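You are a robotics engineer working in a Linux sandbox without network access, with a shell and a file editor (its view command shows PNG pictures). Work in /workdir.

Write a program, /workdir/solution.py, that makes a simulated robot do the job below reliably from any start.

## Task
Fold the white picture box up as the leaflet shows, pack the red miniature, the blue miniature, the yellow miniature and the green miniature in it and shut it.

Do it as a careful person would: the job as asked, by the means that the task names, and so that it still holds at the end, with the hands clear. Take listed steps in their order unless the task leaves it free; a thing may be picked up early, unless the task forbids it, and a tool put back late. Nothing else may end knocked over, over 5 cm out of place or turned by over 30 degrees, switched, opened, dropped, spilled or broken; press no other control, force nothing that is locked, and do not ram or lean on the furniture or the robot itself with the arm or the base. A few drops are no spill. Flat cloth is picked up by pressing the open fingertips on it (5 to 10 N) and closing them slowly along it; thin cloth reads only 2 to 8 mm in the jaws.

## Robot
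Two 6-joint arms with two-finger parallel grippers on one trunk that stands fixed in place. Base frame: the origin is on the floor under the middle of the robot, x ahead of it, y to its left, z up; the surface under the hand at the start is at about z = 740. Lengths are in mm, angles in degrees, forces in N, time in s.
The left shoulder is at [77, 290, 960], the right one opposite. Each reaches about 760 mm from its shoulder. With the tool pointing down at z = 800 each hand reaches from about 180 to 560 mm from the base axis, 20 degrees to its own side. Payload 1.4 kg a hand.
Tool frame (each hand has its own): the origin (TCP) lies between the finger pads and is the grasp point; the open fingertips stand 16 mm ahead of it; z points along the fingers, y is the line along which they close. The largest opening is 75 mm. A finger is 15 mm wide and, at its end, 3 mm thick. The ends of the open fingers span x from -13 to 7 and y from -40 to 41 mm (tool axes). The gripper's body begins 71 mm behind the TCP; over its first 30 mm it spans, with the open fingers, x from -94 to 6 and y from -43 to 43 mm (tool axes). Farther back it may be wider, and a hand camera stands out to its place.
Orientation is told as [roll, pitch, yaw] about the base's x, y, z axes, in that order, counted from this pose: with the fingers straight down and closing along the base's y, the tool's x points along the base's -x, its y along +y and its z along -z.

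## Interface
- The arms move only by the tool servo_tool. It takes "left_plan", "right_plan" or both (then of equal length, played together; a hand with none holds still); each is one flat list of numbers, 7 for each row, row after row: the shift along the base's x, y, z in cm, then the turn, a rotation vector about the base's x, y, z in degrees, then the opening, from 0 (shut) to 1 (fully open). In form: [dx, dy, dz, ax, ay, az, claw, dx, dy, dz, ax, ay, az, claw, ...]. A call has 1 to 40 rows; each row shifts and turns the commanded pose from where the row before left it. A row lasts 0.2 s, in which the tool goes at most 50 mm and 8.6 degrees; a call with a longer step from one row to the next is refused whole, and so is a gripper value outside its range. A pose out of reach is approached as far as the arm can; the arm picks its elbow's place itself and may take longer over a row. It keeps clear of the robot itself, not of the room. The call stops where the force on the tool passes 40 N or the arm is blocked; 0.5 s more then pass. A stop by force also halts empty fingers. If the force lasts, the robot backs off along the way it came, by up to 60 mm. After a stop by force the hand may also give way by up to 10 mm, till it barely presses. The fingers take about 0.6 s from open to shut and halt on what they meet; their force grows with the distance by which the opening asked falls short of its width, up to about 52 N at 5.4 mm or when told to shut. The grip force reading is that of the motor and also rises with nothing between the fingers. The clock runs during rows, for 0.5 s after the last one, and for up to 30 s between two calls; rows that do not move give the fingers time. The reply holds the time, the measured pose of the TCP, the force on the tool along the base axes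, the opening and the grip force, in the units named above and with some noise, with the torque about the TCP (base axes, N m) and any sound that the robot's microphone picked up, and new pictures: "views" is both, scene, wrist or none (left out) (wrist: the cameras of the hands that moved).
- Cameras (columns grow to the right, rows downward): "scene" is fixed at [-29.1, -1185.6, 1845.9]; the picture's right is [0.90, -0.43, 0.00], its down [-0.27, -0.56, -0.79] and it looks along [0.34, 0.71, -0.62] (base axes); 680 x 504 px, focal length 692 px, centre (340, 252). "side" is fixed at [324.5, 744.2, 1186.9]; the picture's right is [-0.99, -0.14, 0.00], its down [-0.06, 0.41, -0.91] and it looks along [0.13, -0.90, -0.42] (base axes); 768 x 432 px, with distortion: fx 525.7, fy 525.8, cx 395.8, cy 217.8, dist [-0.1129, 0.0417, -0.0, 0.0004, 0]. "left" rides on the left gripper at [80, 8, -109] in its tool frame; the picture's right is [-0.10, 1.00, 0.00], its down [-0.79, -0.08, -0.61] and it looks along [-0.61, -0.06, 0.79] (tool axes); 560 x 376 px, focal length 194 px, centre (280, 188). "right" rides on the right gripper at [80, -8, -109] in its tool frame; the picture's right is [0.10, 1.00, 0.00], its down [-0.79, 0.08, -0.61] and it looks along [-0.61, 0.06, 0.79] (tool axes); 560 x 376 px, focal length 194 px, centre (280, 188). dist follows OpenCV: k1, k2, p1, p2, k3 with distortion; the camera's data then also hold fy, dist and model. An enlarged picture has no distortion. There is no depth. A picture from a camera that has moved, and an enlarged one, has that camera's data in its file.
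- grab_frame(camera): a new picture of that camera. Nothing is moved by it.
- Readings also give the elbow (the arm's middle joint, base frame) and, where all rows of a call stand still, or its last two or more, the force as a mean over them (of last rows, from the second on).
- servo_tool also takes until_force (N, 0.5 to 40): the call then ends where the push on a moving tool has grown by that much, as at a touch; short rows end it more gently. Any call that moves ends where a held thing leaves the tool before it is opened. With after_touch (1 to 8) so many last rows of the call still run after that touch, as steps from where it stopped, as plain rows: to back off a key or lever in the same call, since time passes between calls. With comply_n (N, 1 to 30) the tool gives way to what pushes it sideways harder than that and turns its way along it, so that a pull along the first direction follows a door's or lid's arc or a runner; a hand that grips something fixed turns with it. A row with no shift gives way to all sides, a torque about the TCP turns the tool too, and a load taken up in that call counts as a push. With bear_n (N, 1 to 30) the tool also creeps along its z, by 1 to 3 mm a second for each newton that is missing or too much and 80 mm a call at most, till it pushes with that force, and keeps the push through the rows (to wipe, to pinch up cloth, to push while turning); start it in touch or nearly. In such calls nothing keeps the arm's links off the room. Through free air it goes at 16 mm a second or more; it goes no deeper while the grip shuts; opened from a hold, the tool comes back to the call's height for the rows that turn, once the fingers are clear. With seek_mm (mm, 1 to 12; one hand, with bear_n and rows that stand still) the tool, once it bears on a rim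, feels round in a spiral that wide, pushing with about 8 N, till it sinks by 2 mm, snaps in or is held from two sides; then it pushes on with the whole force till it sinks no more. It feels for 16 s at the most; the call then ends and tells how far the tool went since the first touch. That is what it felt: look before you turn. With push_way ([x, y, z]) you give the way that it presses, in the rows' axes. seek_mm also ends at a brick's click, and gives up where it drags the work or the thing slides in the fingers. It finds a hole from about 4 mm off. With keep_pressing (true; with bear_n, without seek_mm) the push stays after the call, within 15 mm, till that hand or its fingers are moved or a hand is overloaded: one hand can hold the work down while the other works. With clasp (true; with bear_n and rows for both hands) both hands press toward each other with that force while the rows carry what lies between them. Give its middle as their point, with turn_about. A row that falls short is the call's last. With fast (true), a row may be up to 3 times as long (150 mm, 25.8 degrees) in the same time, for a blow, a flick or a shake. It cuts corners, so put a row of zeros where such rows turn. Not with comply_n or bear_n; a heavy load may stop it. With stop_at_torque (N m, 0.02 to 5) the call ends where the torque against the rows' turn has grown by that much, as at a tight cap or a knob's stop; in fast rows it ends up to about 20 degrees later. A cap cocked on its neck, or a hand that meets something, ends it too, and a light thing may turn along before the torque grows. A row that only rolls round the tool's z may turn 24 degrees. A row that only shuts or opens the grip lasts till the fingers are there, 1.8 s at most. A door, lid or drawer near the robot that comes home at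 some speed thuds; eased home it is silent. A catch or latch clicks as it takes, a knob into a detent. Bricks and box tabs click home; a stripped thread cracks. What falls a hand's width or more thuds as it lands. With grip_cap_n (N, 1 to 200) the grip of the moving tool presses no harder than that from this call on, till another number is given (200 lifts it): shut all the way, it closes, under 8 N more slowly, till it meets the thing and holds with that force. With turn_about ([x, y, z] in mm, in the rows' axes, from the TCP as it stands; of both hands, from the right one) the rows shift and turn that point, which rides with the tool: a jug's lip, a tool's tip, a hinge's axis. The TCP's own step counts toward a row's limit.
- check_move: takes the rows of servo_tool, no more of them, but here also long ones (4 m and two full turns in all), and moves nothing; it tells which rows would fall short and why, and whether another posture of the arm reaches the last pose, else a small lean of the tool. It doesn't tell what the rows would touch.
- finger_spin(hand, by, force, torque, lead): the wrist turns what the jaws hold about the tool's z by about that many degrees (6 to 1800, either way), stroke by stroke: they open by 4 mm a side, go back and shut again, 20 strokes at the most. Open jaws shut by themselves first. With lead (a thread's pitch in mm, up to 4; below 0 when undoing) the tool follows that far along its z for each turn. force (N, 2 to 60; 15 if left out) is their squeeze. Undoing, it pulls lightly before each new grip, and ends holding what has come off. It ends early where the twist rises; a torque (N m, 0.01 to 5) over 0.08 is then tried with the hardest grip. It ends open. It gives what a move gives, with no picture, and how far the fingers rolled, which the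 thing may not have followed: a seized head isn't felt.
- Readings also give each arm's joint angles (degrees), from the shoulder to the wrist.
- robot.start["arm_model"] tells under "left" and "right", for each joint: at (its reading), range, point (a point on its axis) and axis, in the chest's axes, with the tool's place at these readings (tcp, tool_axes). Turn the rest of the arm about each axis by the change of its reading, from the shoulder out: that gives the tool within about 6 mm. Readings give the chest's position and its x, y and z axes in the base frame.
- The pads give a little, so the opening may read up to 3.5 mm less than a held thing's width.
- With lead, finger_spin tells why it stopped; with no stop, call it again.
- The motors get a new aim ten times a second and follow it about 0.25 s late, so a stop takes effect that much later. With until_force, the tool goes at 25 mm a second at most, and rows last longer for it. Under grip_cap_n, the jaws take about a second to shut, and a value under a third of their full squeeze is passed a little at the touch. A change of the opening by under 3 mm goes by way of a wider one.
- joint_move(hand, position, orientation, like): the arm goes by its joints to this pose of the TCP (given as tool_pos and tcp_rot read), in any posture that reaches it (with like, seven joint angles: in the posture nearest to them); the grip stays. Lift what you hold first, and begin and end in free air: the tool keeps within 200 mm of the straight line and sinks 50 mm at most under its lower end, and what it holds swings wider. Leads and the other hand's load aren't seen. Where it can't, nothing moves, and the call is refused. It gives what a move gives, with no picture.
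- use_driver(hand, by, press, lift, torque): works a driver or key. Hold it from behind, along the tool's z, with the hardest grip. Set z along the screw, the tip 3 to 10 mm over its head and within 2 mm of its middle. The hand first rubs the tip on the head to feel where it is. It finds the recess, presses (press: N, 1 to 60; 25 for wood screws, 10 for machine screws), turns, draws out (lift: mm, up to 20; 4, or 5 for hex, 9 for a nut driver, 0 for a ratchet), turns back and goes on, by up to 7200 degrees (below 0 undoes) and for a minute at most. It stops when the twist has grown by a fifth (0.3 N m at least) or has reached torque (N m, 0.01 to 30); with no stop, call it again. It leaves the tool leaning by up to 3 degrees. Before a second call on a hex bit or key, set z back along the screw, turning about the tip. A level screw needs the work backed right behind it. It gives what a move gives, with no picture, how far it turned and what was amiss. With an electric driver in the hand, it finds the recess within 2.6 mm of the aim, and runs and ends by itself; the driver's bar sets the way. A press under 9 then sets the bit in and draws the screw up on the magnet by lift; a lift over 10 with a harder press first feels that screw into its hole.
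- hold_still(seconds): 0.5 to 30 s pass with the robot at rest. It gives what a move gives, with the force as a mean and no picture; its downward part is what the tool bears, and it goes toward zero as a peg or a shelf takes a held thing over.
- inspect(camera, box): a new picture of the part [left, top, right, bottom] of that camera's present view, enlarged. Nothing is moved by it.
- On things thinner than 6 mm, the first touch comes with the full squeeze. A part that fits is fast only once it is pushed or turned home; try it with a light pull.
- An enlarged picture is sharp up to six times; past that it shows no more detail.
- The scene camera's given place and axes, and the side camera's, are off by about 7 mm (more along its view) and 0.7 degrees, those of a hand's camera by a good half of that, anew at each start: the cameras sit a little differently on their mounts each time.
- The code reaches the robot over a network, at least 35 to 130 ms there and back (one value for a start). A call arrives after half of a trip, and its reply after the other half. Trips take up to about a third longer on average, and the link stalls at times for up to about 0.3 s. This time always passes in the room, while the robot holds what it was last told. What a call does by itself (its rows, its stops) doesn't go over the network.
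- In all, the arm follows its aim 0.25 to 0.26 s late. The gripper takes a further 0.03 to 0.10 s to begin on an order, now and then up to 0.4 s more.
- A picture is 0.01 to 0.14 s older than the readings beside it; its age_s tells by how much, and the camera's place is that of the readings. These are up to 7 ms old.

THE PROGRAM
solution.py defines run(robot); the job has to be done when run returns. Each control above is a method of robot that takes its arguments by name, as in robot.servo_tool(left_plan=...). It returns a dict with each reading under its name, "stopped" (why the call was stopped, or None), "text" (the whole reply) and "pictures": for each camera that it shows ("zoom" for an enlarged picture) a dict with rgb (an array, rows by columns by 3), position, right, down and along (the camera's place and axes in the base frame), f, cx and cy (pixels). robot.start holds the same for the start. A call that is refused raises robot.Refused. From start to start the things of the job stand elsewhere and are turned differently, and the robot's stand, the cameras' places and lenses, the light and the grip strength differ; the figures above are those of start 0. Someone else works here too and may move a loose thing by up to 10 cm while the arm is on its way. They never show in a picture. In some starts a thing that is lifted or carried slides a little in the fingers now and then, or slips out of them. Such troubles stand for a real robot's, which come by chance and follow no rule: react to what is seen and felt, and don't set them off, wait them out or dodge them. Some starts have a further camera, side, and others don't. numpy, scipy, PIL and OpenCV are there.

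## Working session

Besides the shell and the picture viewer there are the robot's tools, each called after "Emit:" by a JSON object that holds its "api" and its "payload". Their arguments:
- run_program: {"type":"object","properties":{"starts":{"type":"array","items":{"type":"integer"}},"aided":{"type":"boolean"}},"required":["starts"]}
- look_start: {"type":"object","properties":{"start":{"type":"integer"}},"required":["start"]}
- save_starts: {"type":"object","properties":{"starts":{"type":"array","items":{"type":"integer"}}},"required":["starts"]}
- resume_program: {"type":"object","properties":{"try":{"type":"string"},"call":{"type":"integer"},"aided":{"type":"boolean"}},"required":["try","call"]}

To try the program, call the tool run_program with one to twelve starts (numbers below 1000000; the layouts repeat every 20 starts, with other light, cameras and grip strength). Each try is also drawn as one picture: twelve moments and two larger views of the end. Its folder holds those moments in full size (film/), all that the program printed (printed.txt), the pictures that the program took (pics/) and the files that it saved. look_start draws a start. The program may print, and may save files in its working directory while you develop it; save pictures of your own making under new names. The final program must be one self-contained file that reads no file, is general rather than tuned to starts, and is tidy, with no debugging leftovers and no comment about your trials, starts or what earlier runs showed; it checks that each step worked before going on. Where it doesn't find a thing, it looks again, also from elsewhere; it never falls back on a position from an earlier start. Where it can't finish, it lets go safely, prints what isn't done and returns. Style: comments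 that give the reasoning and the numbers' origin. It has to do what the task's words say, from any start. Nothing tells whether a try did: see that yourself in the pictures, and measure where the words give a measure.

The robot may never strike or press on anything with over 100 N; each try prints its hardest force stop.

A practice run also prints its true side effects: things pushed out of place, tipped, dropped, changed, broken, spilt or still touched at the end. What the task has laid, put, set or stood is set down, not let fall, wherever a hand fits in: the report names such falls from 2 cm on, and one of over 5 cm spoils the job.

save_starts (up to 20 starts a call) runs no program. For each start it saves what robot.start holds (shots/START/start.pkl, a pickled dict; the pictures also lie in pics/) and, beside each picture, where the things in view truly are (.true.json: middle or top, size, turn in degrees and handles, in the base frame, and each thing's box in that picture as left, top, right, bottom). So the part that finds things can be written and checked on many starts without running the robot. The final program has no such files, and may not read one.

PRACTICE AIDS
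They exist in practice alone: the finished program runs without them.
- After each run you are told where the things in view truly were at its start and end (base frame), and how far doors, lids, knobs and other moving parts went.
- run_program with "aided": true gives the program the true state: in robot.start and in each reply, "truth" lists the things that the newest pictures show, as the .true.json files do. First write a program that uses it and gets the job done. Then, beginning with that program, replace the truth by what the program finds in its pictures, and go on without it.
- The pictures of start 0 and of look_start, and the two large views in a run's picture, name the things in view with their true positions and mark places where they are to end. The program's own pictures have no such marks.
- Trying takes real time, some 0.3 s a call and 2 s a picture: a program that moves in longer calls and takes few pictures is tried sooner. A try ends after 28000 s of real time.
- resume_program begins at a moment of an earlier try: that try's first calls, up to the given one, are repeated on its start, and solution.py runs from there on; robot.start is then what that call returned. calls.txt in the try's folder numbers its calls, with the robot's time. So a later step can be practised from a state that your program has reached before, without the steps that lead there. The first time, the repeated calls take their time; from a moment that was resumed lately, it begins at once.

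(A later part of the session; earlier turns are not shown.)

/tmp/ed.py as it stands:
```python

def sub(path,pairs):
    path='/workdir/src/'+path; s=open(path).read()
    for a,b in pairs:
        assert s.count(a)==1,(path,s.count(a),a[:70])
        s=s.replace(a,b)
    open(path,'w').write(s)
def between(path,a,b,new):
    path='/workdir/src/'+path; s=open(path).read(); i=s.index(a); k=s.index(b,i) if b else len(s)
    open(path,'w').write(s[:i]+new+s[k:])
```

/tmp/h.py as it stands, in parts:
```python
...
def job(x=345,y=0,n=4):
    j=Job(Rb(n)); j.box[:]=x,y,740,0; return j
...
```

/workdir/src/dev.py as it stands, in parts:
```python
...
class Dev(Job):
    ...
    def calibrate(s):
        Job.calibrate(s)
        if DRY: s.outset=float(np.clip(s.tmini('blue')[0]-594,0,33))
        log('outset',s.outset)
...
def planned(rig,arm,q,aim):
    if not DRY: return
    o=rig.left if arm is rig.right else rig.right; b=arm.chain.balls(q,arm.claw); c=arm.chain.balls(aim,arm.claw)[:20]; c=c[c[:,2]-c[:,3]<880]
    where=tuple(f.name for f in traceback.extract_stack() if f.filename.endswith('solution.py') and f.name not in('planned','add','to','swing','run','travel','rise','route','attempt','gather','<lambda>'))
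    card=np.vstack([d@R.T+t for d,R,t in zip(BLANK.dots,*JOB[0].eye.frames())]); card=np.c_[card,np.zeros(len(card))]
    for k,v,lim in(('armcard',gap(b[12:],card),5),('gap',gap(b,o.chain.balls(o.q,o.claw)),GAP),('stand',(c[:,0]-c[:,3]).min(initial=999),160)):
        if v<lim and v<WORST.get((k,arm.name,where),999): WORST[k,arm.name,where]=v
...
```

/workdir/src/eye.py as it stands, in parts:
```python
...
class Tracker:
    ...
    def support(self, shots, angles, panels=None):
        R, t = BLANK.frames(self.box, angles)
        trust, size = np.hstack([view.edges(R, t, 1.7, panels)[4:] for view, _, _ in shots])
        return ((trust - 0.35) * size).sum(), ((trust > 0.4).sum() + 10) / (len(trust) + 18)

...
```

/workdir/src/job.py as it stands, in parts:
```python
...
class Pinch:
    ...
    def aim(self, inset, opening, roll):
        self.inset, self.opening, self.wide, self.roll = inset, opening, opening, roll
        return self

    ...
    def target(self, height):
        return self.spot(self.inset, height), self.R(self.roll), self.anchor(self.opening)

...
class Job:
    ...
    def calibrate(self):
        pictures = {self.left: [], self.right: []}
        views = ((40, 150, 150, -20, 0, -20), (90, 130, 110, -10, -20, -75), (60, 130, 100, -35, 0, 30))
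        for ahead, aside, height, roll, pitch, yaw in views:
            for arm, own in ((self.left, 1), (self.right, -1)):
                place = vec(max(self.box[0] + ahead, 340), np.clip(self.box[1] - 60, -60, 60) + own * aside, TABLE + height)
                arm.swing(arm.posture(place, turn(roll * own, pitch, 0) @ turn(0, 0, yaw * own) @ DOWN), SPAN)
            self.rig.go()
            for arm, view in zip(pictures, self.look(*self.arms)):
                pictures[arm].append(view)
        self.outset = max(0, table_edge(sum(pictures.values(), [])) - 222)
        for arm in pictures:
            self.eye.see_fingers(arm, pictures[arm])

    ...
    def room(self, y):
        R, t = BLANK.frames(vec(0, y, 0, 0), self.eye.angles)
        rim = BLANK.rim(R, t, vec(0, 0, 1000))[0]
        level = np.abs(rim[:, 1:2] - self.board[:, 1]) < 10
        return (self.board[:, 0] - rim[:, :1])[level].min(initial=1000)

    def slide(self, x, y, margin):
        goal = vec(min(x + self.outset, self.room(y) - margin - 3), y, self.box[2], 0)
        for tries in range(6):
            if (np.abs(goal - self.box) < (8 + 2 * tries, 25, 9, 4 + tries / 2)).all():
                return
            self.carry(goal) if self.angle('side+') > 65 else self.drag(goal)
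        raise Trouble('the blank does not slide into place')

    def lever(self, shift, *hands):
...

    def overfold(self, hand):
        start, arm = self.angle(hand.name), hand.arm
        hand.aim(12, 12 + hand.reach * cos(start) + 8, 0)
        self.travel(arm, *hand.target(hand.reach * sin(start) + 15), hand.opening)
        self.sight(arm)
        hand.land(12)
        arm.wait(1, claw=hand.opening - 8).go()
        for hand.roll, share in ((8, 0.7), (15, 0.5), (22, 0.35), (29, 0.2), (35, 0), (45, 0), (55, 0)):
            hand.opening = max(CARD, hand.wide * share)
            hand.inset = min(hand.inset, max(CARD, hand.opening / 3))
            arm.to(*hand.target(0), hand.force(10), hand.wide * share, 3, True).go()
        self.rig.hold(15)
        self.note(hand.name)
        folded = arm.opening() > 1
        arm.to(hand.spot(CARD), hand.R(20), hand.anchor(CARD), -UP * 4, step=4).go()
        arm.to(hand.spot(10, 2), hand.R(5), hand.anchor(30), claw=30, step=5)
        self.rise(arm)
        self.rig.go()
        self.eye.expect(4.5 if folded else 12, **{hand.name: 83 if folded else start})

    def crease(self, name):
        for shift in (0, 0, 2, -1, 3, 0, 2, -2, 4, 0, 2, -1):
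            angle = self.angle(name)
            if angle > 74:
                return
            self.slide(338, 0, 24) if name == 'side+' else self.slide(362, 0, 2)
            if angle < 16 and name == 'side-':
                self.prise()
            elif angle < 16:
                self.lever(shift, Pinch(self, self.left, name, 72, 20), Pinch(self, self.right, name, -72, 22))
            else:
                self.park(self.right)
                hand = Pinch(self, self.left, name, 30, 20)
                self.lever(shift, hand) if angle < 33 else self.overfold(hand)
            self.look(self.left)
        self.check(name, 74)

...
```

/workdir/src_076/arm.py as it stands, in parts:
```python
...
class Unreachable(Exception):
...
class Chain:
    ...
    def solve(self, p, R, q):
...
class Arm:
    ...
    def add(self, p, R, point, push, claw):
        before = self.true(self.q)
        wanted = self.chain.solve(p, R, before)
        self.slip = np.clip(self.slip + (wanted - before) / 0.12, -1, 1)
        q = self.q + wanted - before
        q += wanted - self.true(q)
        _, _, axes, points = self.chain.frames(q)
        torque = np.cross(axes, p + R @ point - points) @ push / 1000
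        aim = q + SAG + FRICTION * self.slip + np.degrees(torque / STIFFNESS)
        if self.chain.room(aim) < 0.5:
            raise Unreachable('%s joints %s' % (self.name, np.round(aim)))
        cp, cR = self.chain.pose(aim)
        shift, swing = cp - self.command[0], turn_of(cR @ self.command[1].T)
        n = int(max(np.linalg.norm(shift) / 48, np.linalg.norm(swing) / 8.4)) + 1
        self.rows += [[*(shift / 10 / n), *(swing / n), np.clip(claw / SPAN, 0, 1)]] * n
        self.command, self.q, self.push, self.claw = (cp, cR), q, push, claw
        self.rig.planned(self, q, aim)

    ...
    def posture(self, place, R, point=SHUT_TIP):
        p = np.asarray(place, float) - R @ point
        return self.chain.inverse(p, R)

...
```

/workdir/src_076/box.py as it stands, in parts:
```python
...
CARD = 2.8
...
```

```bash
cd /workdir && python3 - <<'E'
exec(open('/tmp/h.py').read())
for name,xs in(('side-',(340,362,375,385,395)),('side+',(310,338,355,371))):
  for x in xs:
    j=job(x,0); out=[]
    for lean in (10,20,30):
      for roll in (45,51,55):
        h=Pinch(j,j.left,name,30,lean); h.aim(CARD,CARD,roll)
        try: q=j.left.chain.solve(h.target(0)[0]-h.target(0)[1]@h.target(0)[2],h.target(0)[1],j.left.posture(*h.aim(CARD,CARD,30).target(0))); out.append('%.0f'%j.left.chain.room(q))
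        except Unreachable as e: out.append('X')
      out.append('|')
    print(name,x,' '.join(out))
E
```

```text
side- 340 14 5 -2 | 25 15 9 | 36 27 20 |
side- 362 8 -2 -10 | 19 9 2 | 30 21 14 |
side- 375 5 -7 -17 | 16 5 -2 | 27 17 10 |
side- 385 1 -11 X | 13 2 -6 | 24 14 6 |
side- 395 -2 -19 X | 10 -2 -11 | 21 11 3 |
side+ 310 49 47 46 | 41 38 31 | 34 25 18 |
side+ 338 54 51 47 | 45 40 33 | 39 29 21 |
side+ 355 57 54 48 | 48 42 35 | 41 31 24 |
side+ 371 59 56 49 | 51 43 36 | 43 33 26 |
```

```bash
cd /workdir && python3 - <<'E'
exec(open('/tmp/ed.py').read())
sub('job.py',[
("[])) - 222)","[])) - 230)"),
("    def overfold(self, hand):","    def overfold(self, hand, final):"),
("(45, 0), (55, 0))","(45, 0), (final, 0))"),
("""                hand = Pinch(self, self.left, name, 30, 20)
                self.lever(shift, hand) if angle < 33 else self.overfold(hand)
""","""                hand = Pinch(self, self.left, name, 30, 20 if far else 20 + self.outset / 4)
                self.lever(shift, hand) if angle < 33 else self.overfold(hand, 55 if far else 51)
"""),
("""    def crease(self, name):
""","""    def crease(self, name):
        far = name == 'side+'
"""),
("self.slide(338, 0, 24) if name == 'side+' else","self.slide(338, 0, 24) if far else"),
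("if angle < 16 and name == 'side-':","if angle < 16 and not far:"),
])
sub('arm.py',[("""        if self.chain.room(aim) < 0.5:
            raise Unreachable('%s joints %s' % (self.name, np.round(aim)))
""","""        if min(self.chain.room(q), self.chain.room(aim) + 2) < -2:
            raise Unreachable('%s joints %s' % (self.name, np.round(aim)))
        aim = np.clip(aim, self.chain.limits[:, 0] + 0.5, self.chain.limits[:, 1] - 0.5)
""")])
sub('dev.py',[("[0]-594,0,33)","[0]-594,0,25)"),
("""('stand',(c[:,0]-c[:,3]).min(initial=999),160)):""","""('stand',(c[:,0]-c[:,3]).min(initial=999),160),('limit',min(arm.chain.room(q),arm.chain.room(aim)),0.6)):""")])
E
./mk 0 >/dev/null; ./dryall 0 16 4 14 2
```

```text
0: r 30 (628 -98) r 39 (626 -16) l 33 (624 66) l 24 (622 148)  | 16: WARN ('armcard', 'right', ('pack', 'stow', 'pick')) -2
16: l 36 (635 53) r 39 (627 -29) r 27 (620 -110) r 21 (613 -192)  | 4: r 15 (573 -113) r 30 (585 -31) l 27 (596 50) l 21 (607 131)  | 14: WARN ('stand', 'left', ('fold_far_side', 'crease', 'overfold')) 153
14: WARN ('stand', 'left', ('fold_ears', 'tuck', 'sweep')) 150
14: WARN ('stand', 'right', ('fold_ears', 'tuck', 'sweep')) 150
14: l 15 (560 106) l 18 (545 25) r 12 (531 -56) r 6 (516 -136)  | 2: l 12 (573 170) l 9 (567 252) l 6 (561 334) l 9 (555 415)  | 
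```

```bash
cd /workdir && W=200 ./lg 60 'TROUBLE #112' | head -20; W=170 ./lg 56 'TROUBLE #151' 'TROUBLE #248' | head -14
```

```text
TROUBLE #112 Trouble('the box is not to be seen') ['fold_far_side', 'crease', 'slide', 'drag']
v031 #117 lr 0.20/0.27/0.56 (-376 111 -71) off(-565 -97 103) 
 >> 118 left hand OOR: row 14 (row 14: the arm would meet the robot's body; short by 5.0 mm and 1.0 degrees)
 >> 119 left hand OOR: row 1 (row 1: the arm would meet the robot's body; short by 10.0 mm and 2.0 degrees)
 >> 120 left hand OOR: row 1 (row 1: the arm would meet the robot's body; short by 31.0 mm and 6.0 degrees)
TROUBLE #120 Trouble('the left arm is held up') ['fold_far_side', 'crease', 'slide', 'drag']
v033 #126 lr 0.56/0.56/0.56 (-376 111 -71) 
TROUBLE #126 Unreachable('no posture for [-484. -12. 774.]') ['fold_far_side', 'crease', 'slide', 'drag']
v035 #131 lr 0.56/0.56/0.56 (-376 111 -71) 
TROUBLE #131 Unreachable('no posture for [-484. -12. 774.]') ['fold_far_side', 'crease', 'slide', 'drag']
v037 #136 lr 0.56/0.56/0.56 (-376 111 -71) 
TROUBLE #136 Unreachable('no posture for [-484. -12. 774.]') ['fold_far_side', 'crease', 'slide', 'drag']
v039 #141 lr 0.56/0.56/0.56 (-376 111 -71) 
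TROUBLE #141 Unreachable('no posture for [-484. -12. 774.]') ['fold_far_side', 'crease', 'slide', 'drag']
CRASH RuntimeError('enough')
 at run if not s.attempt(getattr(s,step)): log('GAVE UP'); break
 at attempt self.troubled(trouble)
 at troubled if s.bad>MAXBAD: raise RuntimeError('enough')
== end #141 09:33:17
TROUBLE #151 Trouble('the blank does not slide into place') ['fold_far_side', 'crease', 'slide']
v059 #155 lr 0.98 (348 22 7) off(-23 3 0) ERR heel-+5 wing-+9
v061 #159 lr 0.94 (350 13 8) off(-21 -6 1) ERR heel-+5 wing-+9 side-+6
 >> 161 right hand OOR: row 4 (row 4: the arm would meet the robot's body; short by 4.0 mm and 1.0 degrees)
v063 #166 lr 0.94 (348 13 8) ERR side-+5 wing-+9
v065 #170 lr 0.95 (349 10 8) ERR wing-+10 side-+6
v067 #177 lr 0.95 (347 11 7) ERR side-+6 wing-+9
v069 #181 lr 0.94 (348 10 7) ERR wing-+10 side-+6
 >> 183 row 4R: the force on the tool passed its limit at 40 N (the readings are from after the stop)
v071 #188 lr 0.95 (346 11 7) ERR side-+6 wing-+9
v073 #192 lr 0.94 (347 9 7) ERR wing-+10 side-+6
v075 #199 lr 0.95 (345 9 6) ERR side-+6 wing-+9
v077 #203 lr 0.94 (346 8 6) ERR wing-+10 side-+6
v079 #210 lr 0.93 (345 8 6) ERR side-+6 wing-+10
```

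```bash
cd /workdir && python3 - <<'E'
exec(open('/tmp/ed.py').read())
sub('eye.py',[("((trust > 0.4).sum() + 10) / (len(trust) + 18)","((trust > 0.4).sum() + 8) / (len(trust) + 18)")])
E
./mk 4 >/dev/null; tail -1 solution.py; rm -rf src_077; cp -r src src_077
```

```text
RESUME=None; TODO=[]
```

Emit:
{"api": "run_program", "payload": {"starts": [66,69,72,75,76,77,78,79,80,81,82,83], "aided": true}}

```text
start 66: the program ran to its end; ended at 1153 s after 695 calls; force stops 1, the hardest at 40 N; side effects: none; picture: runs/077_start66/film.png
truly, at the start (base frame, mm): white picture box middle [389.0, -27.0, 741.0], turned 176.0 degrees; red miniature middle [576.0, 225.0, 754.0], turned -88.0 degrees; white picture box inside top [389.0, -28.0, 743.0], turned 176.0 degrees; blue miniature middle [575.0, 143.0, 754.0], turned -93.0 degrees; yellow miniature middle [573.0, 61.0, 754.0], turned -90.0 degrees; green miniature middle [572.0, -21.0, 754.0], turned -94.0 degrees; white picture box right back ear middle [271.0, -135.0, 741.0], turned to 0.0 degrees (shut 90.0, open 0.0); white picture box right front ear middle [286.0, 98.0, 741.0], turned to 0.0 degrees (shut 90.0, open 0.0); white picture box back wall middle [382.0, -143.0, 741.0], turned to -0.0 degrees (shut 90.0, open 0.0); white picture box right side middle [278.0, -20.0, 741.0], turned to 0.0 degrees (shut 90.0, open 0.0); white picture box inner wall middle [399.0, 135.0, 741.0], turned to 0.0 degrees (shut 90.0, open 0.0); white picture box wall top middle [398.0, 112.0, 741.0], turned to 0.0 degrees (shut 90.0, open 0.0); white picture box front wall middle [396.0, 89.0, 741.0], turned to -0.0 degrees (shut 90.0, open 0.0); white picture box right lid wing middle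 [273.0, -250.0, 741.0], turned to 0.0 degrees (shut 90.0, open 0.0); white picture box lid middle [375.0, -253.0, 741.0], turned to 0.0 degrees (shut 90.0, open 0.0); white picture box left back ear middle [492.0, -149.0, 741.0], turned to 0.0 degrees (shut 90.0, open 0.0)
truly, at the end (base frame, mm): white picture box middle [366.0, 14.0, 741.0], turned 180.0 degrees; red miniature middle [576.0, 225.0, 754.0], turned -88.0 degrees; white picture box inside top [366.0, 12.0, 743.0], turned 180.0 degrees; blue miniature middle [575.0, 143.0, 754.0], turned -93.0 degrees; yellow miniature middle [573.0, 61.0, 754.0], turned -90.0 degrees; green miniature middle [572.0, -21.0, 754.0], turned -94.0 degrees; white picture box front wall middle [367.0, 130.0, 746.0], turned to 14.5 degrees (shut 90.0, open 0.0); white picture box wall top middle [367.0, 148.0, 755.0], turned to 82.0 degrees (shut 90.0, open 0.0); white picture box inner wall middle [367.0, 145.0, 777.0], turned to 0.0 degrees (shut 90.0, open 0.0); white picture box right front ear middle [296.0, 107.0, 765.0], turned to 90.4 degrees (shut 90.0, open 0.0); white picture box left front ear middle [436.0, 108.0, 763.0], turned to 87.8 degrees (shut 90.0, open 0.0); white picture box right back ear middle [293.0, -78.0, 764.0], turned to 91.8 degrees (shut 90.0, open 0.0); white picture box right side middle [271.0, 15.0, 761.0], turned to 80.6 degrees (shut 90.0, open 0.0); white picture box left side middle [459.0, 14.0, 761.0], turned to 85.0 degrees (shut 90.0, open 0.0); white picture box right lid wing middle [263.0, -215.0, 747.0], turned to 0.8 degrees (shut 90.0, open 0.0); white picture box back wall middle [365.0, -102.0, 743.0], turned to 3.7 degrees (shut 90.0, open 0.0)
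truly, parts that move: white picture box right back ear turns from 90 (shut) to 0 (open) degrees: 0 at the start, -4.3 to 154.9 on the way, 91.8 at the end; white picture box right front ear turns from 90 (shut) to 0 (open) degrees: 0 at the start, -1.8 to 152.2 on the way, 90.4 at the end; white picture box back wall turns from 90 (shut) to 0 (open) degrees: -0 at the start, -0.2 to 20.2 on the way, 3.7 at the end; white picture box right side turns from 90 (shut) to 0 (open) degrees: 0 at the start, 0 to 135.2 on the way, 80.6 at the end; white picture box inner wall turns from 90 (shut) to 0 (open) degrees: 0 at the start, -0.5 to 12.3 on the way, 0 at the end; white picture box wall top turns from 90 (shut) to 0 (open) degrees: 0 at the start, -0.3 to 157.5 on the way, 82 at the end; white picture box front wall turns from 90 (shut) to 0 (open) degrees: -0 at the start, -0.9 to 90.9 on the way, 14.5 at the end; white picture box right lid wing turns from 90 (shut) to 0 (open) degrees: 0 at the start, 0 to 10.7 on the way, 0.8 at the end

start 69: the program ran to its end; ended at 851 s after 415 calls; force stops 0; side effects: none; picture: runs/077_start69/film.png
truly, at the start (base frame, mm): white picture box middle [303.0, 6.0, 741.0], turned 178.0 degrees; red miniature middle [537.0, 141.0, 754.0], turned -91.0 degrees; white picture box inside top [303.0, 4.0, 743.0], turned 178.0 degrees; blue miniature middle [532.0, 59.0, 754.0], turned -96.0 degrees; yellow miniature middle [526.0, -22.0, 754.0], turned -93.0 degrees; green miniature middle [521.0, -104.0, 754.0], turned -97.0 degrees; white picture box front wall middle [306.0, 122.0, 741.0], turned to -0.0 degrees (shut 90.0, open 0.0); white picture box wall top middle [307.0, 145.0,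 741.0], turned to 0.0 degrees (shut 90.0, open 0.0); white picture box inner wall middle [308.0, 167.0, 741.0], turned to 0.0 degrees (shut 90.0, open 0.0); white picture box left front ear middle [417.0, 120.0, 741.0], turned to 0.0 degrees (shut 90.0, open 0.0); white picture box right front ear middle [195.0, 126.0, 741.0], turned to 0.0 degrees (shut 90.0, open 0.0); white picture box back wall middle [299.0, -110.0, 741.0], turned to -0.0 degrees (shut 90.0, open 0.0); white picture box right back ear middle [188.0, -106.0, 741.0], turned to 0.0 degrees (shut 90.0, open 0.0); white picture box left side middle [414.0, 2.0, 741.0], turned to 0.0 degrees (shut 90.0, open 0.0); white picture box right side middle [192.0, 9.0, 741.0], turned to 0.0 degrees (shut 90.0, open 0.0); white picture box lid middle [296.0, -221.0, 741.0], turned to 0.0 degrees (shut 90.0, open 0.0)
truly, at the end (base frame, mm): white picture box middle [366.0, 6.0, 741.0], turned -180.0 degrees; red miniature middle [405.0, -31.0, 751.0], turned -87.0 degrees; white picture box inside top [366.0, 4.0, 743.0], turned -180.0 degrees; blue miniature middle [326.0, -26.0, 751.0], turned -90.0 degrees; yellow miniature middle [404.0, 36.0, 751.0], turned -88.0 degrees; green miniature middle [324.0, 38.0, 751.0], turned -88.0 degrees; white picture box wall top middle [366.0, 100.0, 781.0], turned to 89.0 degrees (shut 90.0, open 0.0); white picture box inner wall middle [366.0, 96.0, 762.0], turned to 90.0 degrees (shut 90.0, open 0.0); white picture box front wall middle [366.0, 103.0, 761.0], turned to 89.2 degrees (shut 90.0, open 0.0); white picture box lid flap middle [366.0, 91.0, 759.0], turned to 84.4 degrees (shut 90.0, open 0.0); white picture box back wall middle [366.0, -91.0, 761.0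], turned to 87.0 degrees (shut 90.0, open 0.0); white picture box lid middle [366.0, -1.0, 777.0], turned to 95.0 degrees (shut 90.0, open 0.0); white picture box left front ear middle [433.0, 100.0, 761.0], turned to 89.5 degrees (shut 90.0, open 0.0); white picture box right front ear middle [298.0, 99.0, 761.0], turned to 89.5 degrees (shut 90.0, open 0.0); white picture box left back ear middle [436.0, -87.0, 761.0], turned to 89.5 degrees (shut 90.0, open 0.0); white picture box right back ear middle [297.0, -88.0, 761.0], turned to 89.5 degrees (shut 90.0, open 0.0)
truly, parts that move: white picture box front wall turns from 90 (shut) to 0 (open) degrees: -0 at the start, -0.1 to 90.8 on the way, 89.2 at the end; white picture box wall top turns from 90 (shut) to 0 (open) degrees: 0 at the start, -0.5 to 97.6 on the way, 89 at the end; white picture box inner wall turns from 90 (shut) to 0 (open) degrees: 0 at the start, 0 to 109.7 on the way, 90 at the end; white picture box left front ear turns from 90 (shut) to 0 (open) degrees: 0 at the start, -13.5 to 146 on the way, 89.5 at the end; white picture box right front ear turns from 90 (shut) to 0 (open) degrees: 0 at the start, -2.3 to 152.1 on the way, 89.5 at the end; white picture box back wall turns from 90 (shut) to 0 (open) degrees: -0 at the start, -1.8 to 90.6 on the way, 87 at the end; white picture box right back ear turns from 90 (shut) to 0 (open) degrees: 0 at the start, -2.3 to 153.5 on the way, 89.5 at the end; white picture box left side turns from 90 (shut) to 0 (open) degrees: 0 at the start, 0 to 140.7 on the way, 89.5 at the end

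start 72: the program ran to its end; ended at 929 s after 455 calls; force stops 0; side effects: none; picture: runs/077_start72/film.png
truly, at the start (base frame, mm): white picture box middle [334.0, 0.0, 741.0], turned 168.0 degrees; red miniature middle [590.0, 104.0, 754.0], turned -93.0 degrees; white picture box inside top [334.0, -1.0, 743.0], turned 168.0 degrees; blue miniature middle [582.0, 22.0, 754.0], turned -98.0 degrees; yellow miniature middle [574.0, -59.0, 754.0], turned -95.0 degrees; green miniature middle [566.0, -141.0, 754.0], turned -99.0 degrees; white picture box inner wall middle [366.0, 159.0, 741.0], turned to 0.0 degrees (shut 90.0, open 0.0); white picture box wall top middle [362.0, 137.0, 741.0], turned to 0.0 degrees (shut 90.0, open 0.0); white picture box front wall middle [357.0, 114.0, 741.0], turned to -0.0 degrees (shut 90.0, open 0.0); white picture box left lid wing middle [388.0, -245.0, 741.0], turned to 0.0 degrees (shut 90.0, open 0.0); white picture box lid middle [289.0, -222.0, 741.0], turned to 0.0 degrees (shut 90.0, open 0.0); white picture box back wall middle [311.0, -114.0, 741.0], turned to -0.0 degrees (shut 90.0, open 0.0); white picture box left back ear middle [420.0, -135.0, 741.0], turned to 0.0 degrees (shut 90.0, open 0.0); white picture box right front ear middle [249.0, 137.0, 741.0], turned to 0.0 degrees (shut 90.0, open 0.0); white picture box left front ear middle [466.0, 93.0, 741.0], turned to 0.0 degrees (shut 90.0, open 0.0); white picture box right lid wing middle [188.0, -205.0, 741.0], turned to 0.0 degrees (shut 90.0, open 0.0)
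truly, at the end (base frame, mm): white picture box middle [383.0, -1.0, 741.0], turned -180.0 degrees; red miniature middle [418.0, -31.0, 751.0], turned -91.0 degrees; white picture box inside top [383.0, -2.0, 743.0], turned -180.0 degrees; blue miniature middle [343.0, -33.0, 751.0], turned -89.0 degrees; yellow miniature middle [422.0, 32.0, 751.0], turned -90.0 degrees; green miniature middle [342.0, 29.0, 751.0], turned -88.0 degrees; white picture box wall top middle [383.0, 93.0, 781.0], turned to 86.5 degrees (shut 90.0, open 0.0); white picture box inner wall middle [383.0, 89.0, 762.0], turned to 92.4 degrees (shut 90.0, open 0.0); white picture box front wall middle [383.0, 96.0, 761.0], turned to 89.2 degrees (shut 90.0, open 0.0); white picture box back wall middle [383.0, -98.0, 761.0], turned to 87.0 degrees (shut 90.0, open 0.0); white picture box lid flap middle [383.0, 85.0, 759.0], turned to 84.4 degrees (shut 90.0, open 0.0); white picture box right front ear middle [315.0, 93.0, 761.0], turned to 89.5 degrees (shut 90.0, open 0.0); white picture box lid middle [383.0, -8.0, 777.0], turned to 95.1 degrees (shut 90.0, open 0.0); white picture box left front ear middle [450.0, 93.0, 761.0], turned to 89.5 degrees (shut 90.0, open 0.0); white picture box right back ear middle [313.0, -94.0, 761.0], turned to 89.5 degrees (shut 90.0, open 0.0); white picture box left back ear middle [452.0, -94.0, 761.0], turned to 89.5 degrees (shut 90.0, open 0.0)
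truly, parts that move: white picture box inner wall turns from 90 (shut) to 0 (open) degrees: 0 at the start, 0 to 108.8 on the way, 92.4 at the end; white picture box wall top turns from 90 (shut) to 0 (open) degrees: 0 at the start, -0.2 to 92 on the way, 86.5 at the end; white picture box front wall turns from 90 (shut) to 0 (open) degrees: -0 at the start, -0.3 to 90.8 on the way, 89.2 at the end; white picture box left lid wing turns from 90 (shut) to 0 (open) degrees: 0 at the start, -0.1 to 149.7 on the way, 87.6 at the end; white picture box lid turns from 90 (shut) to 0 (open) degrees: 0 at the start, -2.1 to 95.2 on the way, 95.1 at the end; white picture box back wall turns from 90 (shut) to 0 (open) degrees: -0 at the start, -0.2 to 90.6 on the way, 87 at the end; white picture box left back ear turns from 90 (shut) to 0 (open) degrees: 0 at the start, -21.7 to 146.9 on the way, 89.5 at the end; white picture box right front ear turns from 90 (shut) to 0 (open) degrees: 0 at the start, -1.6 to 150.3 on the way, 89.5 at the end

start 75: the program ran to its end; ended at 997 s after 521 calls; force stops 1, the hardest at 40 N; side effects: none; picture: runs/077_start75/film.png
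truly, at the start (base frame, mm): white picture box middle [382.0, 222.0, 741.0], turned 172.0 degrees; red miniature middle [568.0, 206.0, 754.0], turned -82.0 degrees; white picture box inside top [382.0, 220.0, 743.0], turned 172.0 degrees; blue miniature middle [575.0, 124.0, 754.0], turned -87.0 degrees; yellow miniature middle [582.0, 42.0, 754.0], turned -84.0 degrees; green miniature middle [589.0, -40.0, 754.0], turned -88.0 degrees; white picture box right front ear middle [289.0, 354.0, 741.0], turned to 0.0 degrees (shut 90.0, open 0.0); white picture box right side middle [272.0, 238.0, 741.0], turned to 0.0 degrees (shut 90.0, open 0.0); white picture box front wall middle [399.0, 337.0, 741.0], turned to -0.0 degrees (shut 90.0, open 0.0); white picture box wall top middle [402.0, 360.0, 741.0], turned to 0.0 degrees (shut 90.0, open 0.0); white picture box inner wall middle [405.0, 382.0, 741.0], turned to 0.0 degrees (shut 90.0, open 0.0); white picture box left front ear middle [509.0, 322.0, 741.0], turned to 0.0 degrees (shut 90.0, open 0.0); white picture box right back ear middle [256.0, 124.0, 741.0], turned to 0.0 degrees (shut 90.0, open 0.0); white picture box left side middle [492.0, 206.0, 741.0], turned to 0.0 degrees (shut 90.0, open 0.0); white picture box back wall middle [365.0, 107.0, 741.0], turned to -0.0 degrees (shut 90.0, open 0.0); white picture box lid flap middle [334.0, -108.0, 741.0], turned to 0.0 degrees (shut 90.0, open 0.0)
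truly, at the end (base frame, mm): white picture box middle [382.0, 44.0, 741.0], turned 179.0 degrees; red miniature middle [418.0, 13.0, 751.0], turned -92.0 degrees; white picture box inside top [382.0, 42.0, 743.0], turned 179.0 degrees; blue miniature middle [340.0, 9.0, 751.0], turned -87.0 degrees; yellow miniature middle [418.0, 77.0, 751.0], turned -94.0 degrees; green miniature middle [340.0, 70.0, 751.0], turned -89.0 degrees; white picture box wall top middle [383.0, 137.0, 781.0], turned to 87.6 degrees (shut 90.0, open 0.0); white picture box inner wall middle [383.0, 133.0, 762.0], turned to 91.3 degrees (shut 90.0, open 0.0); white picture box front wall middle [383.0, 141.0, 761.0], turned to 89.2 degrees (shut 90.0, open 0.0); white picture box lid flap middle [383.0, 129.0, 759.0], turned to 84.8 degrees (shut 90.0, open 0.0); white picture box right front ear middle [315.0, 138.0, 761.0], turned to 89.5 degrees (shut 90.0, open 0.0); white picture box lid middle [382.0, 37.0, 777.0], turned to 94.7 degrees (shut 90.0, open 0.0); white picture box back wall middle [381.0, -54.0, 761.0], turned to 87.3 degrees (shut 90.0, open 0.0); white picture box left front ear middle [450.0, 136.0, 761.0], turned to 89.5 degrees (shut 90.0, open 0.0); white picture box right back ear middle [311.0, -49.0, 761.0], turned to 90.0 degrees (shut 90.0, open 0.0); white picture box left back ear middle [450.0, -50.0, 761.0], turned to 90.0 degrees (shut 90.0, open 0.0)
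truly, parts that move: white picture box right front ear turns from 90 (shut) to 0 (open) degrees: 0 at the start, -4.9 to 149.8 on the way, 89.5 at the end; white picture box right side turns from 90 (shut) to 0 (open) degrees: 0 at the start, 0 to 136.7 on the way, 89.4 at the end; white picture box front wall turns from 90 (shut) to 0 (open) degrees: -0 at the start, -1.2 to 90.7 on the way, 89.2 at the end; white picture box wall top turns from 90 (shut) to 0 (open) degrees: 0 at the start, 0 to 97.5 on the way, 87.6 at the end; white picture box inner wall turns from 90 (shut) to 0 (open) degrees: 0 at the start, 0 to 109.4 on the way, 91.3 at the end; white picture box left front ear turns from 90 (shut) to 0 (open) degrees: 0 at the start, -20.5 to 148.4 on the way, 89.5 at the end; white picture box right back ear turns from 90 (shut) to 0 (open) degrees: 0 at the start, -4.9 to 151.5 on the way, 90 at the end; white picture box left side turns from 90 (shut) to 0 (open) degrees: 0 at the start, 0 to 144.3 on the way, 89.4 at the end

start 76: the program ran to its end; ended at 1071 s after 549 calls; force stops 1, the hardest at 40 N; side effects: none; picture: runs/077_start76/film.png
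truly, at the start (base frame, mm): white picture box middle [449.0, 42.0, 741.0], turned 175.0 degrees; red miniature middle [635.0, 53.0, 754.0], turned -92.0 degrees; white picture box inside top [449.0, 41.0, 743.0], turned 175.0 degrees; blue miniature middle [627.0, -29.0, 754.0], turned -97.0 degrees; yellow miniature middle [620.0, -110.0, 754.0], turned -94.0 degrees; green miniature middle [613.0, -192.0, 754.0], turned -98.0 degrees; white picture box right front ear middle [348.0, 169.0, 741.0], turned to 0.0 degrees (shut 90.0, open 0.0); white picture box right side middle [338.0, 52.0, 741.0], turned to 0.0 degrees (shut 90.0, open 0.0); white picture box front wall middle [459.0, 158.0, 741.0], turned to -0.0 degrees (shut 90.0, open 0.0); white picture box wall top middle [461.0, 181.0, 741.0], turned to 0.0 degrees (shut 90.0, open 0.0); white picture box inner wall middle [463.0, 203.0, 741.0], turned to 0.0 degrees (shut 90.0, open 0.0); white picture box lid flap middle [420.0, -290.0, 741.0], turned to 0.0 degrees (shut 90.0, open 0.0); white picture box right back ear middle [328.0, -63.0, 741.0], turned to 0.0 degrees (shut 90.0, open 0.0); white picture box back wall middle [439.0, -73.0, 741.0], turned to -0.0 degrees (shut 90.0, open 0.0); white picture box right lid wing middle [327.0, -178.0, 741.0], turned to 0.0 degrees (shut 90.0, open 0.0); white picture box left front ear middle [569.0, 150.0, 741.0], turned to 0.0 degrees (shut 90.0, open 0.0)
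truly, at the end (base frame, mm): white picture box middle [383.0, 1.0, 741.0], turned -180.0 degrees; red miniature middle [431.0, 33.0, 751.0], turned -94.0 degrees; white picture box inside top [383.0, -1.0, 743.0], turned -180.0 degrees; blue miniature middle [419.0, -34.0, 751.0], turned -86.0 degrees; yellow miniature middle [344.0, -33.0, 751.0], turned -86.0 degrees; green miniature middle [343.0, 29.0, 751.0], turned -89.0 degrees; white picture box wall top middle [383.0, 94.0, 781.0], turned to 88.3 degrees (shut 90.0, open 0.0); white picture box inner wall middle [383.0, 90.0, 762.0], turned to 90.7 degrees (shut 90.0, open 0.0); white picture box front wall middle [383.0, 97.0, 761.0], turned to 89.2 degrees (shut 90.0, open 0.0); white picture box lid flap middle [383.0, 86.0, 759.0], turned to 84.5 degrees (shut 90.0, open 0.0); white picture box right front ear middle [315.0, 94.0, 761.0], turned to 89.5 degrees (shut 90.0, open 0.0); white picture box lid middle [383.0, -6.0, 777.0], turned to 95.0 degrees (shut 90.0, open 0.0); white picture box back wall middle [384.0, -97.0, 761.0], turned to 87.0 degrees (shut 90.0, open 0.0); white picture box left front ear middle [450.0, 94.0, 761.0], turned to 89.5 degrees (shut 90.0, open 0.0); white picture box right back ear middle [315.0, -93.0, 761.0], turned to 89.6 degrees (shut 90.0, open 0.0); white picture box left back ear middle [453.0, -92.0, 761.0], turned to 89.5 degrees (shut 90.0, open 0.0)
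truly, parts that move: white picture box right front ear turns from 90 (shut) to 0 (open) degrees: 0 at the start, -4.6 to 152.1 on the way, 89.5 at the end; white picture box right side turns from 90 (shut) to 0 (open) degrees: 0 at the start, 0 to 136.5 on the way, 89.5 at the end; white picture box front wall turns from 90 (shut) to 0 (open) degrees: -0 at the start, -0.2 to 90.8 on the way, 89.2 at the end; white picture box wall top turns from 90 (shut) to 0 (open) degrees: 0 at the start, -0.4 to 97.5 on the way, 88.3 at the end; white picture box inner wall turns from 90 (shut) to 0 (open) degrees: 0 at the start, 0 to 103.9 on the way, 90.7 at the end; white picture box lid flap turns from 90 (shut) to 0 (open) degrees: 0 at the start, -12.6 to 113.1 on the way, 84.5 at the end; white picture box right back ear turns from 90 (shut) to 0 (open) degrees: 0 at the start, -4.6 to 151.1 on the way, 89.6 at the end; white picture box back wall turns from 90 (shut) to 0 (open) degrees: -0 at the start, -1.8 to 90.6 on the way, 87 at the end

start 77: the program ran to its end; ended at 879 s after 445 calls; force stops 0; side effects: none; picture: runs/077_start77/film.png
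truly, at the start (base frame, mm): white picture box middle [396.0, 97.0, 741.0], turned -178.0 degrees; red miniature middle [594.0, 114.0, 754.0], turned -93.0 degrees; white picture box inside top [396.0, 95.0, 743.0], turned -178.0 degrees; blue miniature middle [586.0, 32.0, 754.0], turned -98.0 degrees; yellow miniature middle [578.0, -49.0, 754.0], turned -95.0 degrees; green miniature middle [570.0, -131.0, 754.0], turned -99.0 degrees; white picture box front wall middle [393.0, 213.0, 741.0], turned to -0.0 degrees (shut 90.0, open 0.0); white picture box wall top middle [392.0, 236.0, 741.0], turned to 0.0 degrees (shut 90.0, open 0.0); white picture box right front ear middle [282.0, 210.0, 741.0], turned to 0.0 degrees (shut 90.0, open 0.0); white picture box inner wall middle [391.0, 258.0, 741.0], turned to 0.0 degrees (shut 90.0, open 0.0); white picture box right lid wing middle [302.0, -137.0, 741.0], turned to 0.0 degrees (shut 90.0, open 0.0); white picture box right side middle [285.0, 93.0, 741.0], turned to 0.0 degrees (shut 90.0, open 0.0); white picture box lid middle [404.0, -131.0, 741.0], turned to 0.0 degrees (shut 90.0, open 0.0); white picture box left front ear middle [503.0, 217.0, 741.0], turned to 0.0 degrees (shut 90.0, open 0.0); white picture box right back ear middle [289.0, -22.0, 741.0], turned to 0.0 degrees (shut 90.0, open 0.0); white picture box left side middle [507.0, 100.0, 741.0], turned to 0.0 degrees (shut 90.0, open 0.0)
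truly, at the end (base frame, mm): white picture box middle [382.0, 2.0, 741.0], turned -180.0 degrees; red miniature middle [421.0, -35.0, 751.0], turned -89.0 degrees; white picture box inside top [382.0, 0.0, 743.0], turned -180.0 degrees; blue miniature middle [343.0, -32.0, 751.0], turned -88.0 degrees; yellow miniature middle [421.0, 31.0, 751.0], turned -87.0 degrees; green miniature middle [342.0, 30.0, 751.0], turned -87.0 degrees; white picture box wall top middle [382.0, 95.0, 781.0], turned to 88.1 degrees (shut 90.0, open 0.0); white picture box inner wall middle [382.0, 91.0, 762.0], turned to 91.0 degrees (shut 90.0, open 0.0); white picture box front wall middle [382.0, 98.0, 761.0], turned to 89.2 degrees (shut 90.0, open 0.0); white picture box lid flap middle [382.0, 87.0, 759.0], turned to 84.1 degrees (shut 90.0, open 0.0); white picture box back wall middle [383.0, -96.0, 761.0], turned to 86.9 degrees (shut 90.0, open 0.0); white picture box right front ear middle [314.0, 94.0, 761.0], turned to 89.5 degrees (shut 90.0, open 0.0); white picture box lid middle [382.0, -6.0, 777.0], turned to 95.1 degrees (shut 90.0, open 0.0); white picture box left front ear middle [449.0, 96.0, 761.0], turned to 89.5 degrees (shut 90.0, open 0.0); white picture box right back ear middle [314.0, -92.0, 761.0], turned to 89.5 degrees (shut 90.0, open 0.0); white picture box left back ear middle [453.0, -91.0, 761.0], turned to 89.4 degrees (shut 90.0, open 0.0)
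truly, parts that move: white picture box front wall turns from 90 (shut) to 0 (open) degrees: -0 at the start, -0.3 to 90.8 on the way, 89.2 at the end; white picture box wall top turns from 90 (shut) to 0 (open) degrees: 0 at the start, -0.4 to 98.3 on the way, 88.1 at the end; white picture box right front ear turns from 90 (shut) to 0 (open) degrees: 0 at the start, -0.2 to 149.8 on the way, 89.5 at the end; white picture box inner wall turns from 90 (shut) to 0 (open) degrees: 0 at the start, 0 to 108.9 on the way, 91 at the end; white picture box right lid wing turns from 90 (shut) to 0 (open) degrees: 0 at the start, 0 to 147.5 on the way, 87.3 at the end; white picture box right side turns from 90 (shut) to 0 (open) degrees: 0 at the start, 0 to 133.6 on the way, 89.4 at the end; white picture box lid turns from 90 (shut) to 0 (open) degrees: 0 at the start, -2.6 to 95.1 on the way, 95.1 at the end; white picture box left front ear turns from 90 (shut) to 0 (open) degrees: 0 at the start, -16.4 to 148 on the way, 89.5 at the end

start 78: the program ran to its end; ended at 980 s after 520 calls; force stops 1, the hardest at 40 N; side effects: none; picture: runs/077_start78/film.png
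truly, at the start (base frame, mm): white picture box middle [327.0, 167.0, 741.0], turned -169.0 degrees; red miniature middle [553.0, -229.0, 754.0], turned 97.0 degrees; white picture box inside top [327.0, 165.0, 743.0], turned -169.0 degrees; blue miniature middle [548.0, -147.0, 754.0], turned 92.0 degrees; yellow miniature middle [543.0, -65.0, 754.0], turned 95.0 degrees; green miniature middle [538.0, 17.0, 754.0], turned 91.0 degrees; white picture box lid flap middle [389.0, -161.0, 741.0], turned to 0.0 degrees (shut 90.0, open 0.0); white picture box back wall middle [349.0, 53.0, 741.0], turned to -0.0 degrees (shut 90.0, open 0.0); white picture box right side middle [218.0, 146.0, 741.0], turned to 0.0 degrees (shut 90.0, open 0.0); white picture box right back ear middle [240.0, 33.0, 741.0], turned to 0.0 degrees (shut 90.0, open 0.0); white picture box lid middle [369.0, -57.0, 741.0], turned to 0.0 degrees (shut 90.0, open 0.0); white picture box right lid wing middle [270.0, -78.0, 741.0], turned to 0.0 degrees (shut 90.0, open 0.0); white picture box left side middle [436.0, 187.0, 741.0], turned to 0.0 degrees (shut 90.0, open 0.0); white picture box left back ear middle [457.0, 74.0, 741.0], turned to 0.0 degrees (shut 90.0, open 0.0); white picture box front wall middle [305.0, 281.0, 741.0], turned to -0.0 degrees (shut 90.0, open 0.0); white picture box wall top middle [301.0, 304.0, 741.0], turned to 0.0 degrees (shut 90.0, open 0.0)
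truly, at the end (base frame, mm): white picture box middle [380.0, -11.0, 741.0], turned 179.0 degrees; red miniature middle [416.0, -44.0, 751.0], turned 91.0 degrees; white picture box inside top [380.0, -13.0, 743.0], turned 179.0 degrees; blue miniature middle [335.0, -43.0, 751.0], turned 90.0 degrees; yellow miniature middle [416.0, 18.0, 751.0], turned 91.0 degrees; green miniature middle [338.0, 25.0, 751.0], turned 87.0 degrees; white picture box wall top middle [381.0, 82.0, 781.0], turned to 87.5 degrees (shut 90.0, open 0.0); white picture box inner wall middle [381.0, 79.0, 762.0], turned to 91.4 degrees (shut 90.0, open 0.0); white picture box front wall middle [381.0, 86.0, 761.0], turned to 89.2 degrees (shut 90.0, open 0.0); white picture box lid flap middle [381.0, 74.0, 759.0], turned to 84.6 degrees (shut 90.0, open 0.0); white picture box back wall middle [378.0, -109.0, 761.0], turned to 87.1 degrees (shut 90.0, open 0.0); white picture box right front ear middle [314.0, 83.0, 761.0], turned to 89.5 degrees (shut 90.0, open 0.0); white picture box lid middle [380.0, -18.0, 777.0], turned to 94.9 degrees (shut 90.0, open 0.0); white picture box left front ear middle [449.0, 81.0, 761.0], turned to 89.5 degrees (shut 90.0, open 0.0); white picture box right back ear middle [309.0, -103.0, 761.0], turned to 89.7 degrees (shut 90.0, open 0.0); white picture box left back ear middle [448.0, -106.0, 761.0], turned to 89.7 degrees (shut 90.0, open 0.0)
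truly, parts that move: white picture box lid flap turns from 90 (shut) to 0 (open) degrees: 0 at the start, -15 to 111.3 on the way, 84.6 at the end; white picture box back wall turns from 90 (shut) to 0 (open) degrees: -0 at the start, -1.7 to 90.6 on the way, 87.1 at the end; white picture box right side turns from 90 (shut) to 0 (open) degrees: 0 at the start, 0 to 134.4 on the way, 89.4 at the end; white picture box right back ear turns from 90 (shut) to 0 (open) degrees: 0 at the start, -0.6 to 151.5 on the way, 89.7 at the end; white picture box lid turns from 90 (shut) to 0 (open) degrees: 0 at the start, -0.9 to 95 on the way, 94.9 at the end; white picture box right lid wing turns from 90 (shut) to 0 (open) degrees: 0 at the start, 0 to 149 on the way, 87.2 at the end; white picture box left side turns from 90 (shut) to 0 (open) degrees: 0 at the start, 0 to 138.9 on the way, 89.4 at the end; white picture box left back ear turns from 90 (shut) to 0 (open) degrees: 0 at the start, -9.6 to 149.5 on the way, 89.7 at the end

start 79: the program ran to its end; ended at 919 s after 477 calls; force stops 0; side effects: none; picture: runs/077_start79/film.png
truly, at the start (base frame, mm): white picture box middle [312.0, 11.0, 741.0], turned 155.0 degrees; red miniature middle [558.0, 151.0, 754.0], turned -93.0 degrees; white picture box inside top [312.0, 9.0, 743.0], turned 155.0 degrees; blue miniature middle [549.0, 69.0, 754.0], turned -98.0 degrees; yellow miniature middle [541.0, -12.0, 754.0], turned -95.0 degrees; green miniature middle [532.0, -94.0, 754.0], turned -99.0 degrees; white picture box inner wall middle [380.0, 158.0, 741.0], turned to 0.0 degrees (shut 90.0, open 0.0); white picture box wall top middle [370.0, 137.0, 741.0], turned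 to 0.0 degrees (shut 90.0, open 0.0); white picture box back wall middle [264.0, -95.0, 741.0], turned to -0.0 degrees (shut 90.0, open 0.0); white picture box left back ear middle [365.0, -140.0, 741.0], turned to 0.0 degrees (shut 90.0, open 0.0); white picture box front wall middle [361.0, 116.0, 741.0], turned to -0.0 degrees (shut 90.0, open 0.0); white picture box right front ear middle [260.0, 164.0, 741.0], turned to 0.0 degrees (shut 90.0, open 0.0); white picture box left lid wing middle [310.0, -241.0, 741.0], turned to 0.0 degrees (shut 90.0, open 0.0); white picture box lid middle [218.0, -196.0, 741.0], turned to 0.0 degrees (shut 90.0, open 0.0); white picture box left side middle [414.0, -36.0, 741.0], turned to 0.0 degrees (shut 90.0, open 0.0); white picture box left front ear middle [462.0, 71.0, 741.0], turned to 0.0 degrees (shut 90.0, open 0.0)
truly, at the end (base frame, mm): white picture box middle [370.0, 14.0, 741.0], turned 180.0 degrees; red miniature middle [410.0, -17.0, 751.0], turned -90.0 degrees; white picture box inside top [370.0, 13.0, 743.0], turned 180.0 degrees; blue miniature middle [329.0, -18.0, 751.0], turned -90.0 degrees; yellow miniature middle [409.0, 45.0, 751.0], turned -90.0 degrees; green miniature middle [332.0, 43.0, 751.0], turned -91.0 degrees; white picture box wall top middle [370.0, 108.0, 781.0], turned to 89.3 degrees (shut 90.0, open 0.0); white picture box inner wall middle [370.0, 104.0, 761.0], turned to 89.6 degrees (shut 90.0, open 0.0); white picture box front wall middle [370.0, 111.0, 761.0], turned to 89.2 degrees (shut 90.0, open 0.0); white picture box lid flap middle [370.0, 100.0, 759.0], turned to 84.8 degrees (shut 90.0, open 0.0); white picture box back wall middle [369.0, -83.0, 761.0], turned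 to 87.3 degrees (shut 90.0, open 0.0); white picture box lid middle [370.0, 8.0, 777.0], turned to 94.7 degrees (shut 90.0, open 0.0); white picture box left front ear middle [438.0, 107.0, 761.0], turned to 89.5 degrees (shut 90.0, open 0.0); white picture box right front ear middle [303.0, 108.0, 761.0], turned to 89.5 degrees (shut 90.0, open 0.0); white picture box right back ear middle [299.0, -78.0, 761.0], turned to 90.0 degrees (shut 90.0, open 0.0); white picture box left back ear middle [438.0, -79.0, 761.0], turned to 90.0 degrees (shut 90.0, open 0.0)
truly, parts that move: white picture box inner wall turns from 90 (shut) to 0 (open) degrees: 0 at the start, 0 to 110.6 on the way, 89.6 at the end; white picture box wall top turns from 90 (shut) to 0 (open) degrees: 0 at the start, -0.1 to 97.6 on the way, 89.3 at the end; white picture box back wall turns from 90 (shut) to 0 (open) degrees: -0 at the start, -0.1 to 90.6 on the way, 87.3 at the end; white picture box left back ear turns from 90 (shut) to 0 (open) degrees: 0 at the start, -25 to 147.4 on the way, 90 at the end; white picture box front wall turns from 90 (shut) to 0 (open) degrees: -0 at the start, -0.5 to 90.7 on the way, 89.2 at the end; white picture box right front ear turns from 90 (shut) to 0 (open) degrees: 0 at the start, -2.8 to 150.1 on the way, 89.5 at the end; white picture box left lid wing turns from 90 (shut) to 0 (open) degrees: 0 at the start, -0.2 to 149.6 on the way, 87.4 at the end; white picture box lid turns from 90 (shut) to 0 (open) degrees: 0 at the start, -1.5 to 94.7 on the way, 94.7 at the end

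start 80: the program ran to its end; ended at 913 s after 446 calls; force stops 0; side effects: none; picture: runs/077_start80/film.png
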